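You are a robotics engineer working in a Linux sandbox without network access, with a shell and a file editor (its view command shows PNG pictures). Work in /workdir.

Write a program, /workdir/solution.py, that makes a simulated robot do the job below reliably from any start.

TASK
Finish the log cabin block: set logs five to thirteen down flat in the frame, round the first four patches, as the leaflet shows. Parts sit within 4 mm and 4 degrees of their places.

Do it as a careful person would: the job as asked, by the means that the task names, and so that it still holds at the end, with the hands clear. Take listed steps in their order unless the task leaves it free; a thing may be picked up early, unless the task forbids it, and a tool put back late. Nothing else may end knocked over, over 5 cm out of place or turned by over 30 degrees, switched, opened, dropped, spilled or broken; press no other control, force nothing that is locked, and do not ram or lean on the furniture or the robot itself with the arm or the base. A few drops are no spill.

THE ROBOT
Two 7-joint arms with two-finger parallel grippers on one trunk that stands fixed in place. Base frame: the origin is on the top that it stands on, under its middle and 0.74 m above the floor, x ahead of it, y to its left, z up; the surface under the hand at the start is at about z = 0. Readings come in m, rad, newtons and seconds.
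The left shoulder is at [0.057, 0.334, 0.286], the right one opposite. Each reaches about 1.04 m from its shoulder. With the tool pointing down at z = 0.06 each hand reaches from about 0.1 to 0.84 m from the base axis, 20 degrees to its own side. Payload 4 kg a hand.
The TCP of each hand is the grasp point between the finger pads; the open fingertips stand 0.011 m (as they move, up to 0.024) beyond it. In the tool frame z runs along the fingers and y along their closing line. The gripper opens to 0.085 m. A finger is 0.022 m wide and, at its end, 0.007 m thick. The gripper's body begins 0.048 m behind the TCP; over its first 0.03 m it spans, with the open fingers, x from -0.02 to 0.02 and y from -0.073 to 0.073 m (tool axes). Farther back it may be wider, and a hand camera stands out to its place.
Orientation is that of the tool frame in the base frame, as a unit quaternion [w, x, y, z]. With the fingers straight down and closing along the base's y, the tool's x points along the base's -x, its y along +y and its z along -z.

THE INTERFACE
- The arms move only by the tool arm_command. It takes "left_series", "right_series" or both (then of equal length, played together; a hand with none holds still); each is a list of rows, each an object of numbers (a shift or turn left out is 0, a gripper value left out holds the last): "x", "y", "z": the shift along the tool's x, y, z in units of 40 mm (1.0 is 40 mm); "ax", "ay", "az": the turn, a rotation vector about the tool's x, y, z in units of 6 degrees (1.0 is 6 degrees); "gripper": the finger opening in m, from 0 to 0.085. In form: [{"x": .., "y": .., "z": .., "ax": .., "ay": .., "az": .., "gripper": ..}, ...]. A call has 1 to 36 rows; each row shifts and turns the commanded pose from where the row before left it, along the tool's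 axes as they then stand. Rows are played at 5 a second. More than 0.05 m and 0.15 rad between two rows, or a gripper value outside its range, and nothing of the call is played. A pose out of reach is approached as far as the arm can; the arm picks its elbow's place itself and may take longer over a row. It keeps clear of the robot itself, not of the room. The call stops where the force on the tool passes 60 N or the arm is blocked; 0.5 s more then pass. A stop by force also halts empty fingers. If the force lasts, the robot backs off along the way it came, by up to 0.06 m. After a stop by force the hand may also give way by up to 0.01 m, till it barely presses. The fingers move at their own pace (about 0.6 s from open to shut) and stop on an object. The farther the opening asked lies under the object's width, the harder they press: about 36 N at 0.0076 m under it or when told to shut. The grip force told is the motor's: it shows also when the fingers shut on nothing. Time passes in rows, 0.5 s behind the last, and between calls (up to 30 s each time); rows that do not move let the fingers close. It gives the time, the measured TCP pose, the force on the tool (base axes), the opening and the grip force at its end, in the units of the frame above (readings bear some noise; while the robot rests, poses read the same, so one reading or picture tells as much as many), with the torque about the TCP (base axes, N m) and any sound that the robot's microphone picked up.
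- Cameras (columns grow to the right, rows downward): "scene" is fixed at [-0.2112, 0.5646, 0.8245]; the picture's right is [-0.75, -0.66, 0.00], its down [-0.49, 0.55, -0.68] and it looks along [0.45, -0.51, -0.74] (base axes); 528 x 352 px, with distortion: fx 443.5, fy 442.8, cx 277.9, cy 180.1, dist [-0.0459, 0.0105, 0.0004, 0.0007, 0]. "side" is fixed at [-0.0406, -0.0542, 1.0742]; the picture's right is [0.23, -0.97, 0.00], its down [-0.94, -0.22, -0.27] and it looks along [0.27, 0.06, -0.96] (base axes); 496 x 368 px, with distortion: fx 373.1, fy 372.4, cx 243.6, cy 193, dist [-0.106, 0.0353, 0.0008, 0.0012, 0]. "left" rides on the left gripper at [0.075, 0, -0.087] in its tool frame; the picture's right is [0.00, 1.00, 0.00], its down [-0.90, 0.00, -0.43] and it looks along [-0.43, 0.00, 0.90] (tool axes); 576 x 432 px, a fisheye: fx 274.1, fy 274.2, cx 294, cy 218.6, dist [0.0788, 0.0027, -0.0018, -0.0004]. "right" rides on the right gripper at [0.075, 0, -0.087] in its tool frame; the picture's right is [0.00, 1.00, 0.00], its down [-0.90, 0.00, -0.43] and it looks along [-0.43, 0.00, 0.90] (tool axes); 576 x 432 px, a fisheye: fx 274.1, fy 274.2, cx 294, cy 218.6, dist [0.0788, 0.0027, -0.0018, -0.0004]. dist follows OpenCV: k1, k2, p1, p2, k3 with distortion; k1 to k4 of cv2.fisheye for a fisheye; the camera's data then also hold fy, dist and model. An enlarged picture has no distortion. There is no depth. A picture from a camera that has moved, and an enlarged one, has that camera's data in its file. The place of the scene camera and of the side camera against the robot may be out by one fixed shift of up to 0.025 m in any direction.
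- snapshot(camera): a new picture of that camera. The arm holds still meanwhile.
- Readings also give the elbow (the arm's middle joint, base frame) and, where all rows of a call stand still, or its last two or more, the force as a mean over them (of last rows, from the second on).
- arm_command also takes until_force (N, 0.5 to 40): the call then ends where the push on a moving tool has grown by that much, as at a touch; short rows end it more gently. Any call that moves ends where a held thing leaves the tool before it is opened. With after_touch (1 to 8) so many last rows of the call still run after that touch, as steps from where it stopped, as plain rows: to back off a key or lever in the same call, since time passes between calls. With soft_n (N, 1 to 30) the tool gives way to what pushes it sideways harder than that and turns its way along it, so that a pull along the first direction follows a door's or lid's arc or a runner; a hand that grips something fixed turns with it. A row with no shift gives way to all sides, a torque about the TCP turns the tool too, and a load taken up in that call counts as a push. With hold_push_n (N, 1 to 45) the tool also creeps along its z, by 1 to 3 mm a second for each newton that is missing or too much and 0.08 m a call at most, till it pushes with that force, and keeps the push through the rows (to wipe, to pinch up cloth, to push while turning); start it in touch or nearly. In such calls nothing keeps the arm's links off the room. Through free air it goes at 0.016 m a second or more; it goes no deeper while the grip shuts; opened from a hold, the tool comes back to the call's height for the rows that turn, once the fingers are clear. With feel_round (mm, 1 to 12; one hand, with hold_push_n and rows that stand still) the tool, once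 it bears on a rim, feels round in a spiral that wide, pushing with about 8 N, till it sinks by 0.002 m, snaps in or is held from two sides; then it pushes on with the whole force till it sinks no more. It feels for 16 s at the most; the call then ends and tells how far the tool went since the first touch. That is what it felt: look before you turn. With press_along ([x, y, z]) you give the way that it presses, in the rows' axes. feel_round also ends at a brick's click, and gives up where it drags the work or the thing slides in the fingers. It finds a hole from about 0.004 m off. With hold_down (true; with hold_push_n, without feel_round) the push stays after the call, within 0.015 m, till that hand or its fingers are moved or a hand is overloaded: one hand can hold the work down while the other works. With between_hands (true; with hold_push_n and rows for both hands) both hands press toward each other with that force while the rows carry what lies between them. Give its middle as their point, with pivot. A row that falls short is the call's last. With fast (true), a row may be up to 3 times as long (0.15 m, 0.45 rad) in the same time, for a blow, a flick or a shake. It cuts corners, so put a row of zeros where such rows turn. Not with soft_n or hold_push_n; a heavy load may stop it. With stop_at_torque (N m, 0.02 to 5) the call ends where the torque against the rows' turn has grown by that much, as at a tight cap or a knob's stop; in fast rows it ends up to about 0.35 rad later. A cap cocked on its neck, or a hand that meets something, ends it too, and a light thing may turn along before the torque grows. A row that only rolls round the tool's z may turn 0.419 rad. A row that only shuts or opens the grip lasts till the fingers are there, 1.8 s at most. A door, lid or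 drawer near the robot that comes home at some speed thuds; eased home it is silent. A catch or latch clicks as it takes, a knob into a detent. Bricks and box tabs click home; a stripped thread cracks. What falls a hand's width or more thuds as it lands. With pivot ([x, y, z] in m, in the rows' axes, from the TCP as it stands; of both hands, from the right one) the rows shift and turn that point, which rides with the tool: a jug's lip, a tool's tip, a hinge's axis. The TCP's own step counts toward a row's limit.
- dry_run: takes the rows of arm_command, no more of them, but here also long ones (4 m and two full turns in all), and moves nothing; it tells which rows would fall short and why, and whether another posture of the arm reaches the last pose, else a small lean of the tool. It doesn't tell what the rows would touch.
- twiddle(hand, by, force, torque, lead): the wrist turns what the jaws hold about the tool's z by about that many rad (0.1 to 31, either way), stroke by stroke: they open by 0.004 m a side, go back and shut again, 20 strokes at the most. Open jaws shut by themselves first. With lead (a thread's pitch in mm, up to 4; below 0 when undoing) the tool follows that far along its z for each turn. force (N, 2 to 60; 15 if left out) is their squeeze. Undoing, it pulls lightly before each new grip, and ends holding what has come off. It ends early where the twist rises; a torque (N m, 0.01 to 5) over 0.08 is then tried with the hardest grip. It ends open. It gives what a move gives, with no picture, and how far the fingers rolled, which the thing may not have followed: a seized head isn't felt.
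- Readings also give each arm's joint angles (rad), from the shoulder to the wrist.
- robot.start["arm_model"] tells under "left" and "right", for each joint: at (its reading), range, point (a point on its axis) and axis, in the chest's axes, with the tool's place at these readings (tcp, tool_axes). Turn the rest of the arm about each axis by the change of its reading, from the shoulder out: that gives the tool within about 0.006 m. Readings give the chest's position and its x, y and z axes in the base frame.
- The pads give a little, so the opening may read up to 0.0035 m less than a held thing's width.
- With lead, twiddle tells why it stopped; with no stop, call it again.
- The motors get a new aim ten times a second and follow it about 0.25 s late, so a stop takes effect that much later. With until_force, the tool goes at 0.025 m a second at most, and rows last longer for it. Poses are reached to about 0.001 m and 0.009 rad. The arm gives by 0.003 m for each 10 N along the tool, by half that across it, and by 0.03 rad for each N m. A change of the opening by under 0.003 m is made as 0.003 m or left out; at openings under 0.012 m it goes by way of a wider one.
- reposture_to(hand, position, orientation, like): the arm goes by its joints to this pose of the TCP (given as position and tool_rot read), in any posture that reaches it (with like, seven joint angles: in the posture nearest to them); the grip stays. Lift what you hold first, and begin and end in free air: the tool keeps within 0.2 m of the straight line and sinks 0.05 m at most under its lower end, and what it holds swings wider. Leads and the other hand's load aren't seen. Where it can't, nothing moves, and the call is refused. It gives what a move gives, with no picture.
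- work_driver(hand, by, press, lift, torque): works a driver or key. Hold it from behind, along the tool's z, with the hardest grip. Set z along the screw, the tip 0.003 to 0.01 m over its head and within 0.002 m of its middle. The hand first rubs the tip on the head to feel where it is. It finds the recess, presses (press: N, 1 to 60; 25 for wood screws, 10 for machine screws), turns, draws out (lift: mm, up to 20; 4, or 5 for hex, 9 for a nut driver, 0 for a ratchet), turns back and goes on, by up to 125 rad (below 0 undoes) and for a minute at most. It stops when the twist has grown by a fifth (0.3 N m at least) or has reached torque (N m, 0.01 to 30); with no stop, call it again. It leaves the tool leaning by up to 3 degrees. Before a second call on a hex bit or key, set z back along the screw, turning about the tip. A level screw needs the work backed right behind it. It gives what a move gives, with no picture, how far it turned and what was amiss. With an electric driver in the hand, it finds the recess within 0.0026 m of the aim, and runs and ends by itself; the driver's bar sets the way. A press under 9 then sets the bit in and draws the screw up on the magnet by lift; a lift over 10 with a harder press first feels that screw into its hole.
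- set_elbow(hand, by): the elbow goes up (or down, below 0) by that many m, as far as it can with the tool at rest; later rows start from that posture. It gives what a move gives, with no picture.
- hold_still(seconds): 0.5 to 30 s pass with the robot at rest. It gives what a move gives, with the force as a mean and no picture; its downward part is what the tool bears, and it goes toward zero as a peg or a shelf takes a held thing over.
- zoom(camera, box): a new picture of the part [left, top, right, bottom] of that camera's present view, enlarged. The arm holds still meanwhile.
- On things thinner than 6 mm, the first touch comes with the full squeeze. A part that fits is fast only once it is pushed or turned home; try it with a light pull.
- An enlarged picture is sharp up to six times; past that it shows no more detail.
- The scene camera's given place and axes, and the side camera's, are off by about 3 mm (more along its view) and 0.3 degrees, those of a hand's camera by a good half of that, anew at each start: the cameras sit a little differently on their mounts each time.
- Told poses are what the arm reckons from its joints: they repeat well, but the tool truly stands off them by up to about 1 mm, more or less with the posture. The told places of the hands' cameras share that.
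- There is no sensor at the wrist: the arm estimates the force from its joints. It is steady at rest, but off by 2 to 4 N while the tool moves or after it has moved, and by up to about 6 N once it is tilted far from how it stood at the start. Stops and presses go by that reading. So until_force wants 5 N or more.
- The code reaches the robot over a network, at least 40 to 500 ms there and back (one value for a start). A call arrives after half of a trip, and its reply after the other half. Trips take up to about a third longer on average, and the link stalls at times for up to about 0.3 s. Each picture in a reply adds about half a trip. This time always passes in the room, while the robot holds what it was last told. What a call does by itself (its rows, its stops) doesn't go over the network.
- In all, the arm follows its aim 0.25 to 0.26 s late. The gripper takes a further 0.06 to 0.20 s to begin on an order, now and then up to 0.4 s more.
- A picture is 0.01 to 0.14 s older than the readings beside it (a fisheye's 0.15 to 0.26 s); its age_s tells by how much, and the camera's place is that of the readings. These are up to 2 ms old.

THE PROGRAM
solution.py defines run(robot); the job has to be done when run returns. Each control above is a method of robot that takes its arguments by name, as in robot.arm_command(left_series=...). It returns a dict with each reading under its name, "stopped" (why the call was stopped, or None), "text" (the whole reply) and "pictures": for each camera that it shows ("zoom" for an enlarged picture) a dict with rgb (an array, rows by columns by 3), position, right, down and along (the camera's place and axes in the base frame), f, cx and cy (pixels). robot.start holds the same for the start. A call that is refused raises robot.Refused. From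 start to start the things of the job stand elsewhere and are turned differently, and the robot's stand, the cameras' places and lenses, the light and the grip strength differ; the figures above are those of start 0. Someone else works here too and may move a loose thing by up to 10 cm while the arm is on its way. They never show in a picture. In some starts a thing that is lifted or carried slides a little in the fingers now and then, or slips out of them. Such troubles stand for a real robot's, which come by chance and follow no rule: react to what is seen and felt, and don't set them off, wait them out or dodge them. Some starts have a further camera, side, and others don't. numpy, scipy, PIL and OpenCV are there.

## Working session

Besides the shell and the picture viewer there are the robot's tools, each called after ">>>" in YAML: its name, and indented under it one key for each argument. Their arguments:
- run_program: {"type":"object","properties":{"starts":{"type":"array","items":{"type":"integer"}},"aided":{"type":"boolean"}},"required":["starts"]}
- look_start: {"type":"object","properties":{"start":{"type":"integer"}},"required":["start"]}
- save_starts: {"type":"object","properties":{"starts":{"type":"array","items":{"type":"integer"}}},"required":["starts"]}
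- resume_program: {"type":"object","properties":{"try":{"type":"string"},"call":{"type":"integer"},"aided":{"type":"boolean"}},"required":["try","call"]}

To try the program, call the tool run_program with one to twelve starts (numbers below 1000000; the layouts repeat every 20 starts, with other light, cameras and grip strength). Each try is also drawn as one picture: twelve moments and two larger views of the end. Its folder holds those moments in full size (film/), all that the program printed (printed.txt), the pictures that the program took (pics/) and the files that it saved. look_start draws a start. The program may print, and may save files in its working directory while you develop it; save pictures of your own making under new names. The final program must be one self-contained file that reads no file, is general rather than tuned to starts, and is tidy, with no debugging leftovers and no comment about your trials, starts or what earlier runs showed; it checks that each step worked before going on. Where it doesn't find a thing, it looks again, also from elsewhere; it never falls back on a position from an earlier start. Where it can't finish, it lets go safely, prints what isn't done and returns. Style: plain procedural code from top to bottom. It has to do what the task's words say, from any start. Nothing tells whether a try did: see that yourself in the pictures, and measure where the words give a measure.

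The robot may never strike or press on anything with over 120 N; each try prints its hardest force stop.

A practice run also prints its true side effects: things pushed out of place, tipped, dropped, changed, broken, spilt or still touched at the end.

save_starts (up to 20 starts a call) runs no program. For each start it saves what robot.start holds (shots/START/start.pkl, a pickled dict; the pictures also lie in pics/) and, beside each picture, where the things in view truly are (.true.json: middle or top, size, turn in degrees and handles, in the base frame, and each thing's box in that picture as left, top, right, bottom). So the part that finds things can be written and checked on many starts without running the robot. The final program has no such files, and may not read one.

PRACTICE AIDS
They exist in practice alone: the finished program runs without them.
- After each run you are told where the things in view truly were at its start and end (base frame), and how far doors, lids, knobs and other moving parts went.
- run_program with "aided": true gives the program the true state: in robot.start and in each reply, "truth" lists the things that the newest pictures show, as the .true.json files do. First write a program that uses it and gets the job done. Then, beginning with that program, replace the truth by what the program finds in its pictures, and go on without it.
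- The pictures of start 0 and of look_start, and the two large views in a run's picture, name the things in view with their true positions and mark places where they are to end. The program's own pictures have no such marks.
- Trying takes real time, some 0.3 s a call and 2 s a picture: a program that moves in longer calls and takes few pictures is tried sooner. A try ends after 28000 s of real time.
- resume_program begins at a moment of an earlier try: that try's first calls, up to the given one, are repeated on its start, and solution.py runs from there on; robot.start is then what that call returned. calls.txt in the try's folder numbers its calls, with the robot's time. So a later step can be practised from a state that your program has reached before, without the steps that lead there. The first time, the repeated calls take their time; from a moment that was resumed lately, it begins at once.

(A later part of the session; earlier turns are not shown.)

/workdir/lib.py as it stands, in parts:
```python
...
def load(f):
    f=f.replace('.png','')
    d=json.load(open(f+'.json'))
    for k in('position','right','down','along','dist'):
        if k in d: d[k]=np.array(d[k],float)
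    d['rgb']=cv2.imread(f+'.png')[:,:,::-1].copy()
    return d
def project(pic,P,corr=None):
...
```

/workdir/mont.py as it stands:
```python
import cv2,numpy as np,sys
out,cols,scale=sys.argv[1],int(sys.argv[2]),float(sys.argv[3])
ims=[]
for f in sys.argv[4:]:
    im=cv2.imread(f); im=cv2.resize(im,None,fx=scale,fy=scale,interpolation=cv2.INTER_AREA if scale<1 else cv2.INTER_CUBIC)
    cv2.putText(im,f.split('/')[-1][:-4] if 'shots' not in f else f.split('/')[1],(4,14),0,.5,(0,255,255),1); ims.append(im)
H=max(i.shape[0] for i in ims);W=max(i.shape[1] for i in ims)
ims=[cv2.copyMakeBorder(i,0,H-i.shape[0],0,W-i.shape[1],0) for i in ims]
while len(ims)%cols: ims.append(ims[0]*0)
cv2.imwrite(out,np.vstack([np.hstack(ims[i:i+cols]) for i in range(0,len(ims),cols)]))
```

```bash
cd /workdir; cat tab.txt; ls shots/0 shots/0/pics; cat shots/0/pics/000_scene.true.json | head -60
```

```text
--- 0 ['scene', 'right', 'left', 'side'] [0.4647, 0.282, 0.3073] [0.4546, -0.0714, 0.2659] [0.001, -0.001, 1.0, -0.001] [0.0, 0.0, 1.0, 0.0] [-0.0001, 0.0001, 0.2859] [0.0567, 0.3342, 0.0] [0.0616, -0.3351, 0.0]
   block frame          [0.314, 0.064, 0.017] [0.263, 0.263, 0.034] -88.0 0 [0.0, 0.034] 
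   pale flowered log    [0.225, 0.366, 0.016] [0.133, 0.031, 0.016] -88.0 0 [0.008, 0.024] 
   dark striped log     [0.287, 0.374, 0.016] [0.196, 0.031, 0.016] -91.0 0 [0.008, 0.024] 
   dotted log           [0.349, 0.366, 0.016] [0.101, 0.031, 0.016] -89.0 0 [0.008, 0.024] 
   pale striped log     [0.412, 0.338, 0.016] [0.164, 0.031, 0.016] -85.0 0 [0.008, 0.024] 
   checked log          [0.475, 0.412, 0.016] [0.133, 0.031, 0.016] 97.0 0 [0.008, 0.024] 
   flowered log         [0.194, -0.281, 0.016] [0.164, 0.031, 0.016] 105.0 0 [0.008, 0.024] 
   pale dotted log      [0.292, -0.276, 0.016] [0.101, 0.031, 0.016] -76.0 0 [0.008, 0.024] 
   dark leafy log       [0.354, -0.267, 0.016] [0.228, 0.031, 0.016] -74.0 0 [0.008, 0.024] 
   plain log            [0.412, -0.243, 0.016] [0.196, 0.031, 0.016] -77.0 0 [0.008, 0.024] 
   log cabin leaflet    [0.633, 0.015, 0.133] [0.42, 0.193, 0.265] -90.0 0 [0.0, 0.265] 
   blue log tray        [0.349, 0.37, 0.006] [0.26, 0.31, 0.011] -90.0 0 [0.0, 0.011] 
   teal log tray        [0.323, -0.272, 0.006] [0.26, 0.31, 0.011] -75.0 0 [0.0, 0.011] 
--- 1 ['scene', 'right', 'left', 'side'] [0.4422, 0.1292, 0.2834] [0.4924, -0.23, 0.28] [0.0, -0.003, 1.0, -0.001] [0.001, 0.0, 1.0, 0.0] [0.0, 0.0002, 0.2857] [0.0601, 0.3354, 0.0] [0.0578, -0.3349, 0.0]
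   block frame          [0.351, -0.049, 0.017] [0.263, 0.263, 0.034] -90.0 0 [0.0, 0.034] 
   pale flowered log    [0.13, 0.019, 0.008] [0.133, 0.031, 0.016] -131.0 0 [0.0, 0.016] 
   dark striped log     [0.256, 0.294, 0.016] [0.196, 0.031, 0.016] -91.0 0 [0.008, 0.024] 
   dotted log           [0.339, 0.227, 0.016] [0.101, 0.031, 0.016] 86.0 0 [0.008, 0.024] 
   pale striped log     [0.411, 0.274, 0.016] [0.164, 0.031, 0.016] -92.0 0 [0.008, 0.024] 
   checked log          [0.473, 0.266, 0.016] [0.133, 0.031, 0.016] -89.0 0 [0.008, 0.024] 
   flowered log         [0.253, -0.343, 0.016] [0.164, 0.031, 0.016] -86.0 0 [0.008, 0.024] 
   pale dotted log      [0.314, -0.332, 0.016] [0.101, 0.031, 0.016] -89.0 0 [0.008, 0.024] 
   dark leafy log       [0.377, -0.338, 0.016] [0.228, 0.031, 0.016] -87.0 0 [0.008, 0.024] 
   plain log            [0.438, -0.327, 0.016] [0.196, 0.031, 0.016] -90.0 0 [0.008, 0.024] 
   log cabin leaflet    [0.634, -0.003, 0.133] [0.42, 0.193, 0.265] -90.0 0 [0.0, 0.265] 
   blue log tray        [0.349, 0.27, 0.006] [0.26, 0.31, 0.011] -90.0 0 [0.0, 0.011] 
   teal log tray        [0.346, -0.335, 0.006] [0.26, 0.31, 0.011] -88.0 0 [0.0, 0.011] 
--- 2 ['scene', 'right', 'left', 'side'] [0.444, 0.1198, 0.2976] [0.4728, -0.2683, 0.3377] [0.001, 0.002, 1.0, 0.0] [0.001, 0.0, 1.0, 0.0] [0.0001, -0.0002, 0.2857] [0.0606, 0.3353, 0.0] [0.0567, -0.3343, 0.0]
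   block frame          [0.32, -0.023, 0.017] [0.263, 0.263, 0.034] -86.0 0 [0.0, 0.034] 
   pale flowered log    [0.082, 0.142, 0.008] [0.133, 0.031, 0.016] -126.0 0 [0.0, 0.016] 
   dark striped log     [0.275, 0.244, 0.016] [0.196, 0.031, 0.016] 88.0 0 [0.008, 0.024] 
   dotted log           [0.349, 0.266, 0.016] [0.101, 0.031, 0.016] -89.0 0 [0.008, 0.024] 
   pale striped log     [0.603, 0.308, 0.008] [0.164, 0.031, 0.016] 111.0 0 [0.0, 0.016] 
   checked log          [0.413, 0.226, 0.016] [0.133, 0.031, 0.016] 75.0 0 [0.008, 0.024] 
   flowered log         [0.233, -0.369, 0.016] [0.164, 0.031, 0.016] -71.0 0 [0.008, 0.024] 
   pale dotted log      [0.3, -0.331, 0.016] [0.101, 0.031, 0.016] -89.0 0 [0.008, 0.024] 
   dark leafy log       [0.362, -0.337, 0.016] [0.228, 0.031, 0.016] -88.0 0 [0.008, 0.024] 
   plain log            [0.424, -0.327, 0.016] [0.196, 0.031, 0.016] -90.0 0 [0.008, 0.024] 
   log cabin leaflet    [0.629, -0.03, 0.133] [0.42, 0.193, 0.265] -90.0 0 [0.0, 0.265] 
   blue log tray        [0.349, 0.27, 0.006] [0.26, 0.31, 0.011] -90.0 0 [0.0, 0.011] 
   teal log tray        [0.331, -0.334, 0.006] [0.26, 0.31, 0.011] -88.0 0 [0.0, 0.011] 
--- 3 ['scene', 'right', 'left', 'side'] [0.4467, 0.44, 0.3226] [0.3763, 0.0071, 0.2848] [0.0, 0.0, 1.0, 0.0] [0.0, 0.0, 1.0, 0.0] [-0.0001, 0.0002, 0.2858] [0.0628, 0.3346, 0.0] [0.0639, -0.3337, 0.0]
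   block frame          [0.289, 0.104, 0.017] [0.263, 0.263, 0.034] -90.0 0 [0.0, 0.034] 
   pale flowered log    [0.095, 0.133, 0.008] [0.133, 0.031, 0.016] 109.0 0 [0.0, 0.016] 
   dark striped log     [0.237, 0.424, 0.016] [0.196, 0.031, 0.016] -91.0 0 [0.008, 0.024] 
   dotted log           [0.299, 0.416, 0.016] [0.101, 0.031, 0.016] -90.0 0 [0.008, 0.024] 
   pale striped log     [0.361, 0.424, 0.016] [0.164, 0.031, 0.016] -92.0 0 [0.008, 0.024] 
   checked log          [0.423, 0.416, 0.016] [0.133, 0.031, 0.016] -89.0 0 [0.008, 0.024] 
   flowered log         [0.199, -0.209, 0.016] [0.164, 0.031, 0.016] -91.0 0 [0.008, 0.024] 
   pale dotted log      [0.261, -0.204, 0.016] [0.101, 0.031, 0.016] -93.0 0 [0.008, 0.024] 
   dark leafy log       [0.323, -0.214, 0.016] [0.228, 0.031, 0.016] -92.0 0 [0.008, 0.024] 
   plain log            [0.385, -0.209, 0.016] [0.196, 0.031, 0.016] -94.0 0 [0.008, 0.024] 
   log cabin leaflet    [0.588, 0.106, 0.133] [0.42, 0.193, 0.265] -90.0 0 [0.0, 0.265] 
   blue log tray        [0.299, 0.42, 0.006] [0.26, 0.31, 0.011] -90.0 0 [0.0, 0.011] 
   teal log tray        [0.292, -0.209, 0.006] [0.26, 0.31, 0.011] -92.0 0 [0.0, 0.011] 
--- 4 ['scene', 'right', 'left', 'side'] [0.4354, 0.1485, 0.2981] [0.4345, -0.1509, 0.3134] [0.0, -0.001, 1.0, 0.0] [0.001, 0.0, 1.0, 0.001] [-0.0001, 0.0001, 0.2859] [0.0599, 0.3354, 0.0] [0.0597, -0.3354, 0.0]
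   block frame          [0.325, -0.027, 0.017] [0.263, 0.263, 0.034] 90.0 0 [0.0, 0.034] 
   pale flowered log    [0.028, 0.156, 0.008] [0.133, 0.031, 0.016] 102.0 0 [0.0, 0.016] 
   dark striped log     [0.287, 0.274, 0.016] [0.196, 0.031, 0.016] -91.0 0 [0.008, 0.024] 
   dotted log           [0.359, 0.253, 0.016] [0.101, 0.031, 0.016] 89.0 0 [0.008, 0.024] 
   pale striped log     [0.411, 0.274, 0.016] [0.164, 0.031, 0.016] -92.0 0 [0.008, 0.024] 
   checked log          [0.473, 0.266, 0.016] [0.133, 0.031, 0.016] -89.0 0 [0.008, 0.024] 
   flowered log         [0.082, -0.152, 0.008] [0.164, 0.031, 0.016] -100.0 0 [0.0, 0.016] 
   pale dotted log      [0.318, -0.326, 0.016] [0.101, 0.031, 0.016] -91.0 0 [0.008, 0.024] 
   dark leafy log       [0.38, -0.334, 0.016] [0.228, 0.031, 0.016] -89.0 0 [0.008, 0.024] 
   plain log            [0.459, -0.306, 0.016] [0.196, 0.031, 0.016] 87.0 0 [0.008, 0.024] 
   log cabin leaflet    [0.636, -0.04, 0.133] [0.42, 0.193, 0.265] -91.0 0 [0.0, 0.265] 
   blue log tray        [0.349, 0.27, 0.006] [0.26, 0.31, 0.011] -90.0 0 [0.0, 0.011] 
   teal log tray        [0.349, -0.33, 0.006] [0.26, 0.31, 0.011] -90.0 0 [0.0, 0.011] 
--- 5 ['scene', 'right', 'left', 'side'] [0.4317, 0.159, 0.2782] [0.4521, -0.302, 0.3443] [0.0, -0.001, 1.0, 0.0] [0.0, 0.0, 1.0, -0.001] [0.0, -0.0001, 0.2857] [0.0597, 0.3354, 0.0] [0.0561, -0.3337, 0.0]
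   block frame          [0.318, -0.05, 0.017] [0.263, 0.263, 0.034] -90.0 0 [0.0, 0.034] 
   pale flowered log    [0.223, 0.252, 0.016] [0.133, 0.031, 0.016] -90.0 0 [0.008, 0.024] 
   dark striped log     [0.285, 0.258, 0.016] [0.196, 0.031, 0.016] -93.0 0 [0.008, 0.024] 
   dotted log           [0.347, 0.248, 0.016] [0.101, 0.031, 0.016] -91.0 0 [0.008, 0.024] 
   pale striped log     [0.409, 0.254, 0.016] [0.164, 0.031, 0.016] -94.0 0 [0.008, 0.024] 
   checked log          [0.471, 0.244, 0.016] [0.133, 0.031, 0.016] -91.0 0 [0.008, 0.024] 
   flowered log         [0.236, -0.368, 0.016] [0.164, 0.031, 0.016] 81.0 0 [0.008, 0.024] 
   pale dotted log      [0.313, -0.273, 0.016] [0.101, 0.031, 0.016] 94.0 0 [0.008, 0.024] 
   dark leafy log       [0.38, -0.334, 0.016] [0.228, 0.031, 0.016] -89.0 0 [0.008, 0.024] 
   plain log            [0.442, -0.326, 0.016] [0.196, 0.031, 0.016] -92.0 0 [0.008, 0.024] 
   blue log tray        [0.347, 0.252, 0.006] [0.26, 0.31, 0.011] -92.0 0 [0.0, 0.011] 
   log cabin leaflet    [0.629, -0.007, 0.133] [0.42, 0.193, 0.265] -88.0 0 [0.0, 0.265] 
   teal log tray        [0.349, -0.33, 0.006] [0.26, 0.31, 0.011] -90.0 0 [0.0, 0.011] 
--- 6 ['scene', 'right', 'left', 'side'] [0.388, 0.2476, 0.3493] [0.3676, -0.0825, 0.3459] [0.0, 0.0, 1.0, 0.001] [0.001, 0.0, 1.0, 0.001] [0.0002, -0.0, 0.2858] [0.0643, 0.3268, 0.0] [0.0624, -0.3348, 0.0]
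   block frame          [0.258, 0.068, 0.017] [0.263, 0.263, 0.034] -97.0 0 [0.0, 0.034] 
   pale flowered log    [0.175, 0.366, 0.016] [0.133, 0.031, 0.016] -88.0 0 [0.008, 0.024] 
   dark striped log     [0.237, 0.374, 0.016] [0.196, 0.031, 0.016] -91.0 0 [0.008, 0.024] 
   dotted log           [0.299, 0.366, 0.016] [0.101, 0.031, 0.016] -89.0 0 [0.008, 0.024] 
   pale striped log     [0.361, 0.374, 0.016] [0.164, 0.031, 0.016] -92.0 0 [0.008, 0.024] 
   checked log          [0.566, 0.387, 0.008] [0.133, 0.031, 0.016] 130.0 0 [0.0, 0.016] 
   flowered log         [0.19, -0.257, 0.016] [0.164, 0.031, 0.016] -85.0 0 [0.008, 0.024] 
   pale dotted log      [0.251, -0.245, 0.016] [0.101, 0.031, 0.016] -87.0 0 [0.008, 0.024] 
   dark leafy log       [0.314, -0.248, 0.016] [0.228, 0.031, 0.016] -86.0 0 [0.008, 0.024] 
   plain log            [0.375, -0.236, 0.016] [0.196, 0.031, 0.016] -88.0 0 [0.008, 0.024] 
   log cabin leaflet    [0.575, 0.062, 0.133] [0.42, 0.193, 0.265] -88.0 0 [0.0, 0.265] 
   blue log tray        [0.299, 0.37, 0.006] [0.26, 0.31, 0.011] -90.0 0 [0.0, 0.011] 
   teal log tray        [0.283, -0.246, 0.006] [0.26, 0.31, 0.011] -86.0 0 [0.0, 0.011] 
--- 7 ['scene', 'right', 'left', 'side'] [0.411, 0.2063, 0.2704] [0.4932, -0.229, 0.3154] [0.0, 0.0, 1.0, 0.0] [0.001, -0.001, 1.0, 0.0] [0.0, -0.0, 0.286] [0.0587, 0.3352, 0.0] [0.0577, -0.3349, 0.0]
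   block frame          [0.3, 0.014, 0.017] [0.263, 0.263, 0.034] -95.0 0 [0.0, 0.034] 
   pale flowered log    [0.086, 0.198, 0.008] [0.133, 0.031, 0.016] -112.0 0 [0.0, 0.016] 
   dark striped log     [0.237, 0.324, 0.016] [0.196, 0.031, 0.016] -91.0 0 [0.008, 0.024] 
   dotted log           [0.293, 0.274, 0.016] [0.101, 0.031, 0.016] 102.0 0 [0.008, 0.024] 
   pale striped log     [0.361, 0.324, 0.016] [0.164, 0.031, 0.016] -92.0 0 [0.008, 0.024] 
   checked log          [0.6, 0.357, 0.008] [0.133, 0.031, 0.016] 103.0 0 [0.0, 0.016] 
   flowered log         [0.198, -0.331, 0.016] [0.164, 0.031, 0.016] -89.0 0 [0.008, 0.024] 
   pale dotted log      [0.261, -0.324, 0.016] [0.101, 0.031, 0.016] -91.0 0 [0.008, 0.024] 
   dark leafy log       [0.322, -0.332, 0.016] [0.228, 0.031, 0.016] -90.0 0 [0.008, 0.024] 
   plain log            [0.385, -0.325, 0.016] [0.196, 0.031, 0.016] -92.0 0 [0.008, 0.024] 
   log cabin leaflet    [0.576, 0.038, 0.133] [0.42, 0.193, 0.265] -87.0 0 [0.0, 0.265] 
   blue log tray        [0.299, 0.32, 0.006] [0.26, 0.31, 0.011] -90.0 0 [0.0, 0.011] 
   teal log tray        [0.292, -0.328, 0.006] [0.26, 0.31, 0.011] -90.0 0 [0.0, 0.011] 
--- 8 ['scene', 'right', 'left', 'side'] [0.4634, 0.2836, 0.2792] [0.4432, -0.1224, 0.25] [0.0, -0.001, 1.0, -0.001] [0.0, 0.0, 1.0, 0.0] [-0.0002, -0.0, 0.286] [0.0566, 0.3341, 0.0] [0.0605, -0.3353, 0.0]
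   block frame          [0.348, 0.071, 0.017] [0.263, 0.263, 0.034] -96.0 0 [0.0, 0.034] 
   pale flowered log    [0.134, 0.218, 0.008] [0.133, 0.031, 0.016] 71.0 0 [0.0, 0.016] 
   dark striped log     [0.287, 0.374, 0.016] [0.196, 0.031, 0.016] -91.0 0 [0.008, 0.024] 
   dotted log           [0.349, 0.366, 0.016] [0.101, 0.031, 0.016] -89.0 0 [0.008, 0.024] 
   pale striped log     [0.411, 0.374, 0.016] [0.164, 0.031, 0.016] -92.0 0 [0.008, 0.024] 
   checked log          [0.618, 0.386, 0.008] [0.133, 0.031, 0.016] -124.0 0 [0.0, 0.016] 
   flowered log         [0.239, -0.241, 0.016] [0.164, 0.031, 0.016] -88.0 0 [0.008, 0.024] 
   pale dotted log      [0.289, -0.273, 0.016] [0.101, 0.031, 0.016] 96.0 0 [0.008, 0.024] 
   dark leafy log       [0.363, -0.239, 0.016] [0.228, 0.031, 0.016] -89.0 0 [0.008, 0.024] 
   plain log            [0.425, -0.231, 0.016] [0.196, 0.031, 0.016] -91.0 0 [0.008, 0.024] 
   teal log tray        [0.332, -0.236, 0.006] [0.26, 0.31, 0.011] -89.0 0 [0.0, 0.011] 
   log cabin leaflet    [0.63, 0.047, 0.133] [0.42, 0.193, 0.265] -90.0 0 [0.0, 0.265] 
   blue log tray        [0.349, 0.37, 0.006] [0.26, 0.31, 0.011] -90.0 0 [0.0, 0.011] 
--- 9 ['scene', 'right', 'left', 'side'] [0.4718, 0.3619, 0.2532] [0.3665, -0.0853, 0.3531] [-0.001, 0.0, 1.0, 0.0] [0.001, -0.001, 1.0, 0.001] [-0.0001, -0.0, 0.2857] [0.0625, 0.3347, 0.0] [0.0623, -0.3349, 0.0]
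   block frame          [0.277, 0.12, 0.017] [0.263, 0.263, 0.034] -3.0 0 [0.0, 0.034] 
   pale flowered log    [0.156, 0.434, 0.016] [0.133, 0.031, 0.016] -86.0 0 [0.008, 0.024] 
   dark striped log     [0.218, 0.445, 0.016] [0.196, 0.031, 0.016] -88.0 0 [0.008, 0.024] 
   dotted log           [0.28, 0.44, 0.016] [0.101, 0.031, 0.016] -87.0 0 [0.008, 0.024] 
   pale striped log     [0.448, 0.158, 0.008] [0.164, 0.031, 0.016] -90.0 0 [0.0, 0.016] 
   checked log          [0.404, 0.445, 0.016] [0.133, 0.031, 0.016] -86.0 0 [0.008, 0.024] 
   flowered log         [0.467, -0.201, 0.008] [0.164, 0.031, 0.016] -94.0 0 [0.0, 0.016] 
   pale dotted log      [0.258, -0.165, 0.016] [0.101, 0.031, 0.016] -91.0 0 [0.008, 0.024] 
   dark leafy log       [0.32, -0.172, 0.016] [0.228, 0.031, 0.016] -89.0 0 [0.008, 0.024] 
   plain log            [0.382, -0.164, 0.016] [0.196, 0.031, 0.016] -92.0 0 [0.008, 0.024] 
   log cabin leaflet    [0.582, 0.138, 0.133] [0.42, 0.193, 0.265] -91.0 0 [0.0, 0.265] 
   blue log tray        [0.28, 0.444, 0.006] [0.26, 0.31, 0.011] -87.0 0 [0.0, 0.011] 
   teal log tray        [0.289, -0.168, 0.006] [0.26, 0.31, 0.011] -90.0 0 [0.0, 0.011] 
--- 10 ['scene', 'right', 'left', 'side'] [0.5374, 0.0804, 0.2905] [0.4293, -0.3333, 0.3114] [0.0, -0.001, 1.0, 0.0] [0.0, 0.0, 1.0, 0.0] [0.0001, 0.0001, 0.2858] [0.0613, 0.3352, 0.0] [0.0646, -0.3272, 0.0]
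   block frame          [0.356, -0.132, 0.017] [0.263, 0.263, 0.034] -89.0 0 [0.0, 0.034] 
   pale flowered log    [0.138, 0.172, 0.008] [0.133, 0.031, 0.016] 86.0 0 [0.0, 0.016] 
   dark striped log     [0.286, 0.161, 0.016] [0.196, 0.031, 0.016] -88.0 0 [0.008, 0.024] 
   dotted log           [0.34, 0.116, 0.016] [0.101, 0.031, 0.016] -94.0 0 [0.008, 0.024] 
   pale striped log     [0.41, 0.168, 0.016] [0.164, 0.031, 0.016] -89.0 0 [0.008, 0.024] 
   checked log          [0.472, 0.163, 0.016] [0.133, 0.031, 0.016] -86.0 0 [0.008, 0.024] 
   flowered log         [0.085, -0.155, 0.008] [0.164, 0.031, 0.016] 75.0 0 [0.0, 0.016] 
   pale dotted log      [0.318, -0.426, 0.016] [0.101, 0.031, 0.016] -91.0 0 [0.008, 0.024] 
   dark leafy log       [0.38, -0.434, 0.016] [0.228, 0.031, 0.016] -89.0 0 [0.008, 0.024] 
   plain log            [0.442, -0.426, 0.016] [0.196, 0.031, 0.016] -92.0 0 [0.008, 0.024] 
< truncated lines 152-155 >
...37, 0.3537] [0.445, -0.1163, 0.2962] [0.0, 0.0, 1.0, 0.0] [0.0, 0.0, 1.0, 0.0] [0.0, 0.0, 0.2857] [0.059, 0.3353, 0.0] [0.0605, -0.3354, 0.0]
   block frame          [0.357, -0.029, 0.017] [0.263, 0.263, 0.034] -82.0 0 [0.0, 0.034] 
   pale flowered log    [0.442, 0.289, 0.016] [0.133, 0.031, 0.016] -100.0 0 [0.008, 0.024] 
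   dark striped log     [0.318, 0.332, 0.016] [0.196, 0.031, 0.016] -90.0 0 [0.008, 0.024] 
   dotted log           [0.38, 0.325, 0.016] [0.101, 0.031, 0.016] -88.0 0 [0.008, 0.024] 
   pale striped log     [0.143, 0.265, 0.008] [0.164, 0.031, 0.016] 89.0 0 [0.0, 0.016] 
   checked log          [0.504, 0.329, 0.016] [0.133, 0.031, 0.016] -88.0 0 [0.008, 0.024] 
   flowered log         [0.125, -0.108, 0.008] [0.164, 0.031, 0.016] -66.0 0 [0.0, 0.016] 
   pale dotted log      [0.318, -0.326, 0.016] [0.101, 0.031, 0.016] -91.0 0 [0.008, 0.024] 
   dark leafy log       [0.38, -0.334, 0.016] [0.228, 0.031, 0.016] -90.0 0 [0.008, 0.024] 
   plain log            [0.442, -0.326, 0.016] [0.196, 0.031, 0.016] -92.0 0 [0.008, 0.024] 
   log cabin leaflet    [0.631, -0.038, 0.133] [0.42, 0.193, 0.265] -90.0 0 [0.0, 0.265] 
   teal log tray        [0.349, -0.33, 0.006] [0.26, 0.31, 0.011] -90.0 0 [0.0, 0.011] 
   blue log tray        [0.38, 0.329, 0.006] [0.26, 0.31, 0.011] -89.0 0 [0.0, 0.011] 
--- 12 ['scene', 'right', 'left', 'side'] [0.5432, -0.0132, 0.3418] [0.4197, -0.3458, 0.3345] [0.0, -0.001, 1.0, 0.0] [0.001, 0.0, 1.0, 0.0] [0.0001, 0.0, 0.2857] [0.063, 0.3345, 0.0] [0.0648, -0.3276, 0.0]
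   block frame          [0.37, -0.126, 0.017] [0.263, 0.263, 0.034] 93.0 0 [0.0, 0.034] 
   pale flowered log    [0.049, 0.161, 0.008] [0.133, 0.031, 0.016] -116.0 0 [0.0, 0.016] 
   dark striped log     [0.287, 0.174, 0.016] [0.196, 0.031, 0.016] -91.0 0 [0.008, 0.024] 
   dotted log           [0.349, 0.166, 0.016] [0.101, 0.031, 0.016] -89.0 0 [0.008, 0.024] 
   pale striped log     [0.411, 0.174, 0.016] [0.164, 0.031, 0.016] -92.0 0 [0.008, 0.024] 
   checked log          [0.473, 0.166, 0.016] [0.133, 0.031, 0.016] -89.0 0 [0.008, 0.024] 
   flowered log         [0.247, -0.427, 0.016] [0.164, 0.031, 0.016] 85.0 0 [0.008, 0.024] 
   pale dotted log      [0.295, -0.45, 0.016] [0.101, 0.031, 0.016] -101.0 0 [0.008, 0.024] 
   dark leafy log       [0.355, -0.468, 0.016] [0.228, 0.031, 0.016] -99.0 0 [0.008, 0.024] 
   plain log            [0.418, -0.471, 0.016] [0.196, 0.031, 0.016] -102.0 0 [0.008, 0.024] 
   log cabin leaflet    [0.629, -0.147, 0.133] [0.42, 0.193, 0.265] -89.0 0 [0.0, 0.265] 
   teal log tray        [0.325, -0.459, 0.006] [0.26, 0.31, 0.011] -100.0 0 [0.0, 0.011] 
   blue log tray        [0.349, 0.17, 0.006] [0.26, 0.31, 0.011] -90.0 0 [0.0, 0.011] 
--- 13 ['scene', 'right', 'left', 'side'] [0.4478, 0.1056, 0.3012] [0.4531, -0.2997, 0.3086] [0.0, -0.001, 1.0, 0.0] [0.0, 0.0, 1.0, 0.0] [-0.0, 0.0001, 0.2858] [0.0607, 0.3353, 0.0] [0.0561, -0.3338, 0.0]
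   block frame          [0.298, -0.037, 0.017] [0.263, 0.263, 0.034] -86.0 0 [0.0, 0.034] 
   pale flowered log    [0.093, 0.206, 0.008] [0.133, 0.031, 0.016] 41.0 0 [0.0, 0.016] 
   dark striped log     [0.287, 0.274, 0.016] [0.196, 0.031, 0.016] -91.0 0 [0.008, 0.024] 
   dotted log           [0.349, 0.266, 0.016] [0.101, 0.031, 0.016] -89.0 0 [0.008, 0.024] 
   pale striped log     [0.411, 0.274, 0.016] [0.164, 0.031, 0.016] -92.0 0 [0.008, 0.024] 
   checked log          [0.473, 0.266, 0.016] [0.133, 0.031, 0.016] -89.0 0 [0.008, 0.024] 
   flowered log         [0.246, -0.373, 0.016] [0.164, 0.031, 0.016] -88.0 0 [0.008, 0.024] 
   pale dotted log      [0.308, -0.365, 0.016] [0.101, 0.031, 0.016] -91.0 0 [0.008, 0.024] 
   dark leafy log       [0.37, -0.372, 0.016] [0.228, 0.031, 0.016] -89.0 0 [0.008, 0.024] 
   plain log            [0.444, -0.379, 0.016] [0.196, 0.031, 0.016] 74.0 0 [0.008, 0.024] 
   log cabin leaflet    [0.628, -0.058, 0.133] [0.42, 0.193, 0.265] -87.0 0 [0.0, 0.265] 
   teal log tray        [0.339, -0.368, 0.006] [0.26, 0.31, 0.011] -90.0 0 [0.0, 0.011] 
   blue log tray        [0.349, 0.27, 0.006] [0.26, 0.31, 0.011] -90.0 0 [0.0, 0.011] 
--- 14 ['scene', 'right', 'left', 'side'] [0.3655, 0.0895, 0.3466] [0.3794, -0.2599, 0.3519] [0.0, 0.0, 1.0, 0.0] [0.001, -0.001, 1.0, 0.0] [0.0, 0.0001, 0.2858] [0.0623, 0.3349, 0.0] [0.0646, -0.3272, 0.0]
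   block frame          [0.368, -0.07, 0.017] [0.263, 0.263, 0.034] -95.0 0 [0.0, 0.034] 
   pale flowered log    [0.11, 0.037, 0.008] [0.133, 0.031, 0.016] 108.0 0 [0.0, 0.016] 
   dark striped log     [0.287, 0.224, 0.016] [0.196, 0.031, 0.016] -91.0 0 [0.008, 0.024] 
   dotted log           [0.349, 0.216, 0.016] [0.101, 0.031, 0.016] -90.0 0 [0.008, 0.024] 
   pale striped log     [0.411, 0.224, 0.016] [0.164, 0.031, 0.016] -92.0 0 [0.008, 0.024] 
   checked log          [0.473, 0.216, 0.016] [0.133, 0.031, 0.016] -89.0 0 [0.008, 0.024] 
   flowered log         [0.256, -0.37, 0.016] [0.164, 0.031, 0.016] -92.0 0 [0.008, 0.024] 
   pale dotted log      [0.319, -0.366, 0.016] [0.101, 0.031, 0.016] -95.0 0 [0.008, 0.024] 
   dark leafy log       [0.38, -0.378, 0.016] [0.228, 0.031, 0.016] -93.0 0 [0.008, 0.024] 
   plain log            [0.442, -0.375, 0.016] [0.196, 0.031, 0.016] -96.0 0 [0.008, 0.024] 
   teal log tray        [0.349, -0.372, 0.006] [0.26, 0.31, 0.011] -94.0 0 [0.0, 0.011] 
   blue log tray        [0.349, 0.22, 0.006] [0.26, 0.31, 0.011] -90.0 0 [0.0, 0.011] 
   log cabin leaflet    [0.63, -0.077, 0.133] [0.42, 0.193, 0.265] -91.0 0 [0.0, 0.265] 
--- 15 ['scene', 'right', 'left', 'side'] [0.4578, 0.0426, 0.2602] [0.5129, -0.5139, 0.2511] [0.0, 0.0, 1.0, 0.0] [0.001, 0.0, 1.0, 0.0] [-0.0, 0.0, 0.286] [0.0622, 0.3349, 0.0] [0.0603, -0.3354, 0.0]
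   block frame          [0.311, -0.122, 0.017] [0.263, 0.263, 0.034] -92.0 0 [0.0, 0.034] 
   pale flowered log    [0.087, 0.197, 0.008] [0.133, 0.031, 0.016] -103.0 0 [0.0, 0.016] 
   dark striped log     [0.287, 0.174, 0.016] [0.196, 0.031, 0.016] -91.0 0 [0.008, 0.024] 
   dotted log           [0.349, 0.166, 0.016] [0.101, 0.031, 0.016] -89.0 0 [0.008, 0.024] 
   pale striped log     [0.411, 0.174, 0.016] [0.164, 0.031, 0.016] -92.0 0 [0.008, 0.024] 
   checked log          [0.573, 0.14, 0.008] [0.133, 0.031, 0.016] -18.0 0 [0.0, 0.016] 
   flowered log         [0.236, -0.449, 0.016] [0.164, 0.031, 0.016] -80.0 0 [0.008, 0.024] 
   pale dotted log      [0.296, -0.432, 0.016] [0.101, 0.031, 0.016] -83.0 0 [0.008, 0.024] 
   dark leafy log       [0.359, -0.431, 0.016] [0.228, 0.031, 0.016] -81.0 0 [0.008, 0.024] 
   plain log            [0.419, -0.415, 0.016] [0.196, 0.031, 0.016] -84.0 0 [0.008, 0.024] 
   log cabin leaflet    [0.63, -0.121, 0.133] [0.42, 0.193, 0.265] -91.0 0 [0.0, 0.265] 
   blue log tray        [0.349, 0.17, 0.006] [0.26, 0.31, 0.011] -90.0 0 [0.0, 0.011] 
   teal log tray        [0.328, -0.432, 0.006] [0.26, 0.31, 0.011] -82.0 0 [0.0, 0.011] 
--- 16 ['scene', 'right', 'left', 'side'] [0.4508, 0.0919, 0.2602] [0.4558, -0.2957, 0.2773] [0.0, 0.0, 1.0, 0.0] [0.0, -0.001, 1.0, -0.001] [-0.0, 0.0001, 0.2858] [0.0611, 0.3353, 0.0] [0.0562, -0.3338, 0.0]
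   block frame          [0.368, -0.028, 0.017] [0.263, 0.263, 0.034] -94.0 0 [0.0, 0.034] 
   pale flowered log    [0.211, 0.257, 0.016] [0.133, 0.031, 0.016] -86.0 0 [0.008, 0.024] 
   dark striped log     [0.272, 0.268, 0.016] [0.196, 0.031, 0.016] -89.0 0 [0.008, 0.024] 
   dotted log           [0.332, 0.306, 0.016] [0.101, 0.031, 0.016] 94.0 0 [0.008, 0.024] 
   pale striped log     [0.395, 0.204, 0.016] [0.164, 0.031, 0.016] 16.0 0 [0.008, 0.024] 
   checked log          [0.554, 0.343, 0.008] [0.133, 0.031, 0.016] -108.0 0 [0.0, 0.016] 
   flowered log         [0.233, -0.352, 0.016] [0.164, 0.031, 0.016] -92.0 0 [0.008, 0.024] 
   pale dotted log      [0.295, -0.348, 0.016] [0.101, 0.031, 0.016] -95.0 0 [0.008, 0.024] 
   dark leafy log       [0.357, -0.36, 0.016] [0.228, 0.031, 0.016] -93.0 0 [0.008, 0.024] 
   plain log            [0.419, -0.356, 0.016] [0.196, 0.031, 0.016] -96.0 0 [0.008, 0.024] 
   log cabin leaflet    [0.63, -0.053, 0.133] [0.42, 0.193, 0.265] -90.0 0 [0.0, 0.265] 
   teal log tray        [0.326, -0.354, 0.006] [0.26, 0.31, 0.011] -94.0 0 [0.0, 0.011] 
   blue log tray        [0.334, 0.266, 0.006] [0.26, 0.31, 0.011] -88.0 0 [0.0, 0.011] 
--- 17 ['scene', 'right', 'left', 'side'] [0.4336, 0.1521, 0.3092] [0.4503, -0.3044, 0.3299] [0.0, 0.0, 1.0, 0.0] [0.0, 0.0, 1.0, 0.0] [0.0001, -0.0001, 0.2859] [0.0599, 0.3354, 0.0] [0.0561, -0.3337, 0.0]
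   block frame          [0.349, -0.043, 0.017] [0.263, 0.263, 0.034] -89.0 0 [0.0, 0.034] 
   pale flowered log    [0.164, 0.182, 0.008] [0.133, 0.031, 0.016] 78.0 0 [0.0, 0.016] 
   dark striped log     [0.287, 0.295, 0.016] [0.196, 0.031, 0.016] -90.0 0 [0.008, 0.024] 
   dotted log           [0.349, 0.288, 0.016] [0.101, 0.031, 0.016] -89.0 0 [0.008, 0.024] 
   pale striped log     [0.434, 0.255, 0.016] [0.164, 0.031, 0.016] 102.0 0 [0.008, 0.024] 
   checked log          [0.236, 0.267, 0.016] [0.133, 0.031, 0.016] -93.0 0 [0.008, 0.024] 
   flowered log         [0.245, -0.338, 0.016] [0.164, 0.031, 0.016] -102.0 0 [0.008, 0.024] 
   pale dotted log      [0.307, -0.344, 0.016] [0.101, 0.031, 0.016] -104.0 0 [0.008, 0.024] 
   dark leafy log       [0.366, -0.367, 0.016] [0.228, 0.031, 0.016] -103.0 0 [0.008, 0.024] 
   plain log            [0.428, -0.373, 0.016] [0.196, 0.031, 0.016] -105.0 0 [0.008, 0.024] 
   blue log tray        [0.349, 0.292, 0.006] [0.26, 0.31, 0.011] -89.0 0 [0.0, 0.011] 
   log cabin leaflet    [0.629, -0.03, 0.133] [0.42, 0.193, 0.265] -90.0 0 [0.0, 0.265] 
   teal log tray        [0.337, -0.356, 0.006] [0.26, 0.31, 0.011] -103.0 0 [0.0, 0.011] 
--- 18 ['scene', 'right', 'left', 'side'] [0.5384, 0.0753, 0.3124] [0.358, -0.2878, 0.3512] [0.0, 0.0, 1.0, 0.0] [-0.001, -0.001, 1.0, 0.001] [-0.0001, -0.0001, 0.2859] [0.0614, 0.3352, 0.0] [0.065, -0.3279, 0.0]
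   block frame          [0.349, -0.113, 0.017] [0.263, 0.263, 0.034] -90.0 0 [0.0, 0.034] 
   pale flowered log    [0.091, 0.187, 0.008] [0.133, 0.031, 0.016] -108.0 0 [0.0, 0.016] 
   dark striped log     [0.287, 0.174, 0.016] [0.196, 0.031, 0.016] -91.0 0 [0.008, 0.024] 
   dotted log           [0.349, 0.166, 0.016] [0.101, 0.031, 0.016] -90.0 0 [0.008, 0.024] 
   pale striped log     [0.411, 0.174, 0.016] [0.164, 0.031, 0.016] -92.0 0 [0.008, 0.024] 
   checked log          [0.473, 0.166, 0.016] [0.133, 0.031, 0.016] -89.0 0 [0.008, 0.024] 
   flowered log         [0.246, -0.432, 0.016] [0.164, 0.031, 0.016] -86.0 0 [0.008, 0.024] 
   pale dotted log      [0.307, -0.421, 0.016] [0.101, 0.031, 0.016] -88.0 0 [0.008, 0.024] 
   dark leafy log       [0.37, -0.425, 0.016] [0.228, 0.031, 0.016] -87.0 0 [0.008, 0.024] 
   plain log            [0.431, -0.414, 0.016] [0.196, 0.031, 0.016] -89.0 0 [0.008, 0.024] 
   log cabin leaflet    [0.632, -0.127, 0.133] [0.42, 0.193, 0.265] -89.0 0 [0.0, 0.265] 
   teal log tray        [0.338, -0.423, 0.006] [0.26, 0.31, 0.011] -87.0 0 [0.0, 0.011] 
   blue log tray        [0.349, 0.17, 0.006] [0.26, 0.31, 0.011] -90.0 0 [0.0, 0.011] 
--- 19 ['scene', 'right', 'left', 'side'] [0.4456, 0.1134, 0.3229] [0.489, -0.2379, 0.3183] [0.0, 0.0, 1.0, 0.0] [0.0, 0.001, 1.0, 0.0] [-0.0, -0.0002, 0.2857] [0.0606, 0.3353, 0.0] [0.0577, -0.3348, 0.0]
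   block frame          [0.366, -0.036, 0.017] [0.263, 0.263, 0.034] -95.0 0 [0.0, 0.034] 
   pale flowered log    [0.076, 0.168, 0.008] [0.133, 0.031, 0.016] -123.0 0 [0.0, 0.016] 
   dark striped log     [0.243, 0.261, 0.016] [0.196, 0.031, 0.016] 106.0 0 [0.008, 0.024] 
   dotted log           [0.349, 0.266, 0.016] [0.101, 0.031, 0.016] -89.0 0 [0.008, 0.024] 
   pale striped log     [0.411, 0.274, 0.016] [0.164, 0.031, 0.016] -92.0 0 [0.008, 0.024] 
   checked log          [0.468, 0.316, 0.016] [0.133, 0.031, 0.016] 99.0 0 [0.008, 0.024] 
   flowered log         [0.235, -0.387, 0.016] [0.164, 0.031, 0.016] -81.0 0 [0.008, 0.024] 
   pale dotted log      [0.295, -0.371, 0.016] [0.101, 0.031, 0.016] -83.0 0 [0.008, 0.024] 
   dark leafy log       [0.358, -0.37, 0.016] [0.228, 0.031, 0.016] -82.0 0 [0.008, 0.024] 
   plain log            [0.418, -0.354, 0.016] [0.196, 0.031, 0.016] -84.0 0 [0.008, 0.024] 
   log cabin leaflet    [0.625, -0.05, 0.133] [0.42, 0.193, 0.265] -91.0 0 [0.0, 0.265] 
   blue log tray        [0.349, 0.27, 0.006] [0.26, 0.31, 0.011] -90.0 0 [0.0, 0.011] 
   teal log tray        [0.326, -0.37, 0.006] [0.26, 0.31, 0.011] -82.0 0 [0.0, 0.011] 
shots/0:
pics
start.pkl

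shots/0/pics:
000_left.json
000_left.png
000_left.true.json
000_right.json
000_right.png
000_right.true.json
000_scene.json
000_scene.png
000_scene.true.json
000_side.json
000_side.png
000_side.true.json
{"time_s": 0.0, "things": [{"name": "block frame", "centre": [0.314, 0.064, 0.017], "size": [0.263, 0.263, 0.034], "yaw": -88.0, "tilt": 0, "foot_top_z": [0.0, 0.034], "box": [197, 130, 326, 231]}, {"name": "pale flowered log", "centre": [0.225, 0.366, 0.016], "size": [0.133, 0.031, 0.016], "yaw": -88.0, "tilt": 0, "foot_top_z": [0.008, 0.024], "box": [147, 263, 205, 319]}, {"name": "dark striped log", "centre": [0.287, 0.374, 0.016], "size": [0.196, 0.031, 0.016], "yaw": -91.0, "tilt": 0, "foot_top_z": [0.008, 0.024], "box": [111, 246, 188, 313]}, {"name": "dotted log", "centre": [0.349, 0.366, 0.016], "size": [0.101, 0.031, 0.016], "yaw": -89.0, "tilt": 0, "foot_top_z": [0.008, 0.024], "box": [116, 235, 163, 275]}, {"name": "pale striped log", "centre": [0.412, 0.338, 0.016], "size": [0.164, 0.031, 0.016], "yaw": -85.0, "tilt": 0, "foot_top_z": [0.008, 0.024], "box": [99, 214, 152, 262]}, {"name": "checked log", "centre": [0.475, 0.412, 0.016], "size": [0.133, 0.031, 0.016], "yaw": 97.0, "tilt": 0, "foot_top_z": [0.008, 0.024], "box": [59, 212, 117, 262]}, {"name": "flowered log", "centre": [0.194, -0.281, 0.016], "size": [0.164, 0.031, 0.016], "yaw": 105.0, "tilt": 0, "foot_top_z": [0.008, 0.024], "box": [355, 112, 385, 155]}, {"name": "pale dotted log", "centre": [0.292, -0.276, 0.016], "size": [0.101, 0.031, 0.016], "yaw": -76.0, "tilt": 0, "foot_top_z": [0.008, 0.024], "box": [328, 105, 351, 132]}, {"name": "dark leafy log", "centre": [0.354, -0.267, 0.016], "size": [0.228, 0.031, 0.016], "yaw": -74.0, "tilt": 0, "foot_top_z": [0.008, 0.024], "box": [299, 87, 338,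 138]}, {"name": "plain log", "centre": [0.412, -0.243, 0.016], "size": [0.196, 0.031, 0.016], "yaw": -77.0, "tilt": 0, "foot_top_z": [0.008, 0.024], "box": [279, 86, 317, 130]}, {"name": "log cabin leaflet", "centre": [0.633, 0.015, 0.133], "size": [0.42, 0.193, 0.265], "yaw": -90.0, "tilt": 0, "foot_top_z": [0.0, 0.265], "box": [93, 1, 255, 148]}, {"name": "blue log tray", "centre": [0.349, 0.37, 0.006], "size": [0.26, 0.31, 0.011], "yaw": -90.0, "tilt": 0, "foot_top_z": [0.0, 0.011], "box": [47, 201, 212, 352]}, {"name": "teal log tray", "centre": [0.323, -0.272, 0.006], "size": [0.26, 0.31, 0.011], "yaw": -75.0, "tilt": 0, "foot_top_z": [0.0, 0.011], "box": [260, 79, 395, 164]}]}
```

```bash
cd /workdir; ls runs/008_start22/pics; python3 mont.py v/m.png 3 1 runs/008_start29/pics/00[3-9]*.png runs/008_start29/pics/01*.png 2>&1 | tail -3; ls runs/008_start29/pics | head -30; ls runs/005_start0/pics
```

```text
000_left.json
000_left.png
000_right.json
000_right.png
000_scene.json
000_scene.png
000_side.json
000_side.png
005_left.json
005_left.png
006_right.json
006_right.png
008_left.json
008_left.png
011_left.json
011_left.png
014_left.json
014_left.png
017_left.json
017_left.png
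021_right.json
021_right.png
024_right.json
024_right.png
027_right.json
027_right.png
030_right.json
030_right.png
000_left.json
000_left.png
000_right.json
000_right.png
000_scene.json
000_scene.png
000_side.json
000_side.png
005_left.json
005_left.png
006_right.json
006_right.png
008_left.json
008_left.png
011_left.json
011_left.png
014_left.json
014_left.png
017_left.json
017_left.png
021_right.json
021_right.png
023_right.json
023_right.png
026_right.json
026_right.png
029_right.json
029_right.png
000_left.json
000_left.png
000_right.json
000_right.png
000_scene.json
000_scene.png
000_side.json
000_side.png
019_left.json
019_left.png
021_left.json
021_left.png
023_left.json
023_left.png
025_left.json
025_left.png
028_left.json
028_left.png
030_left.json
030_left.png
032_left.json
032_left.png
035_left.json
035_left.png
037_left.json
037_left.png
041_right.json
041_right.png
043_right.json
043_right.png
045_right.json
045_right.png
047_right.json
047_right.png
050_right.json
050_right.png
052_right.json
052_right.png
054_right.json
054_right.png
056_right.json
056_right.png
059_right.json
059_right.png
062_left.json
062_left.png
065_left.json
065_left.png
067_left.json
067_left.png
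069_left.json
069_left.png
072_left.json
072_left.png
074_left.json
074_left.png
076_left.json
076_left.png
078_left.json
078_left.png
081_left.json
081_left.png
084_left.json
084_left.png
086_left.json
086_left.png
089_left.json
089_left.png
091_left.json
091_left.png
093_left.json
093_left.png
096_left.json
096_left.png
098_left.json
098_left.png
100_left.json
100_left.png
103_left.json
103_left.png
```

View /workdir/v/m.png

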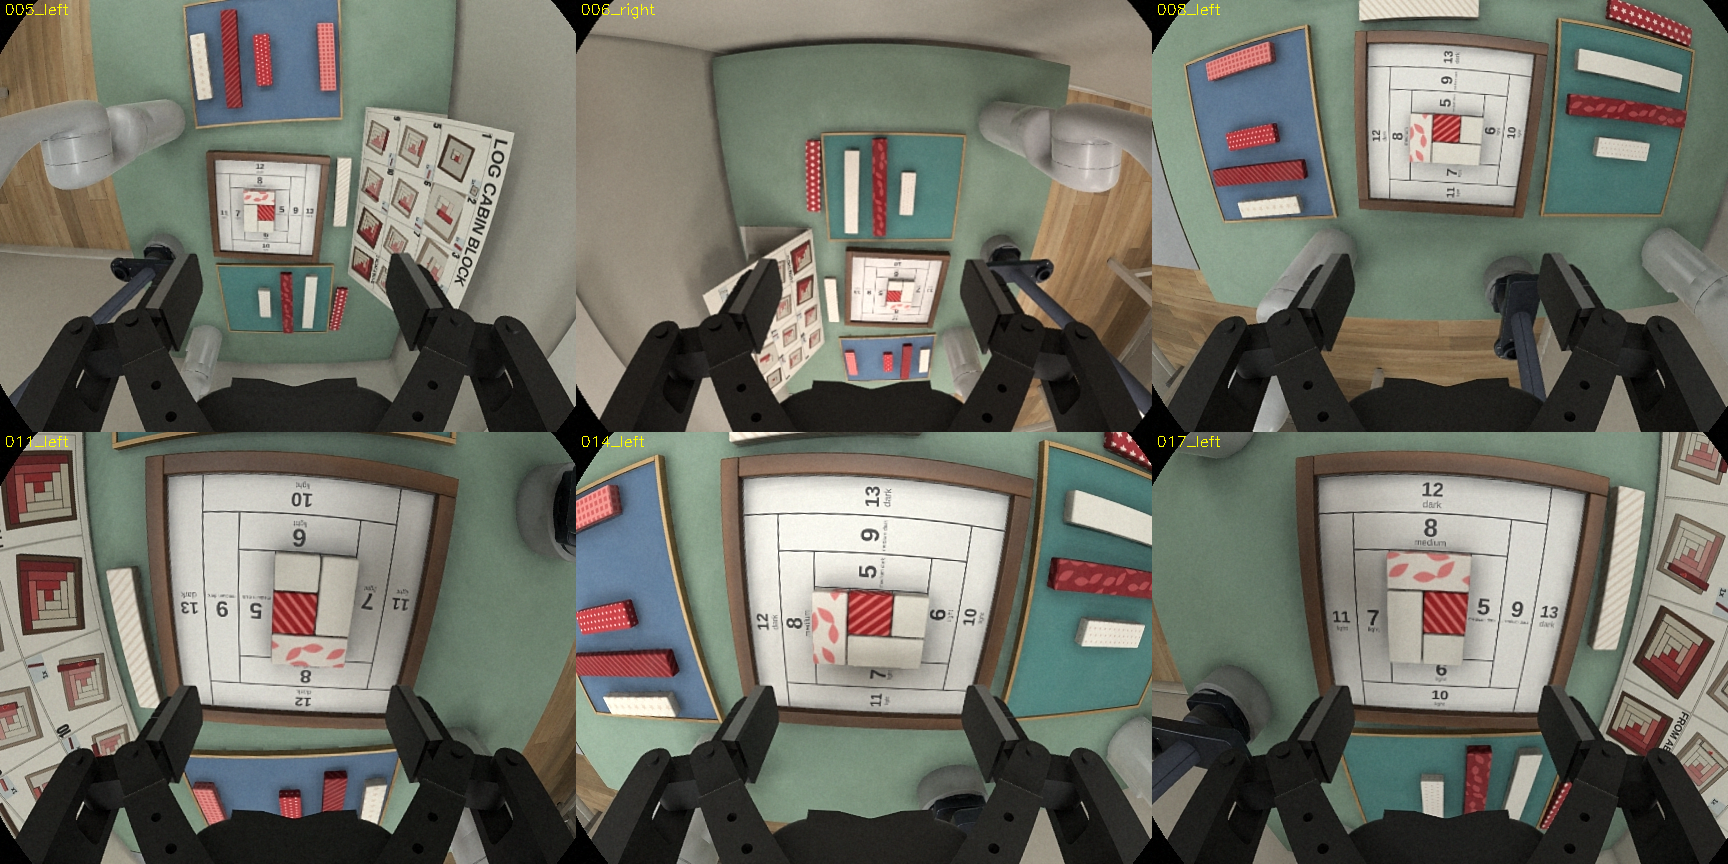

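```bash
mkdir -p /workdir/src; cd /workdir; cat > t1.py <<'EOF'
from lib import *
import pickle
L=pickle.load(open('runs/008_start29/log.pkl','rb'))
print({k:(v if k!='rgb' else v.shape) for k,v in L[0]['pic'].items()})
rows=[]
for s in (22,23,26,29,32,35):
    L=pickle.load(open(f'runs/008_start{s}/log.pkl','rb'))
    ims=[]
    for e in L[:2]:
        p=e['pic']
        for k in('position','right','down','along','dist'): p[k]=np.array(p[k],float)
        X,Y=np.meshgrid(np.arange(0.85,-0.15,-0.003),np.arange(0.8,-0.8,-0.003),indexing='ij')
        uv=project(p,np.stack([X,Y,X*0+0.016],-1)).astype(np.float32)
        ims.append(cv2.remap(p['rgb'],uv[...,0],uv[...,1],cv2.INTER_LINEAR))
    rows.append(np.hstack(ims))
cv2.imwrite('v/a.png',np.hstack([np.vstack(rows[:3]),np.vstack(rows[3:])])[:,:,::-1])
EOF
python3 t1.py
```

```text
{'position': array([0.3412, 0.3753, 0.5865]), 'right': array([ 1.    , -0.001 , -0.0029]), 'down': array([ 0.0003, -0.9014,  0.4329]), 'along': array([-0.0031, -0.4329, -0.9014]), 'f': 274.1, 'cx': 294.0, 'cy': 218.6, 'fy': 274.2, 'dist': array([ 0.0788,  0.0027, -0.0018, -0.0004]), 'model': 'fisheye', 'age_s': 0.237, 'rgb': (432, 576, 3)}
```

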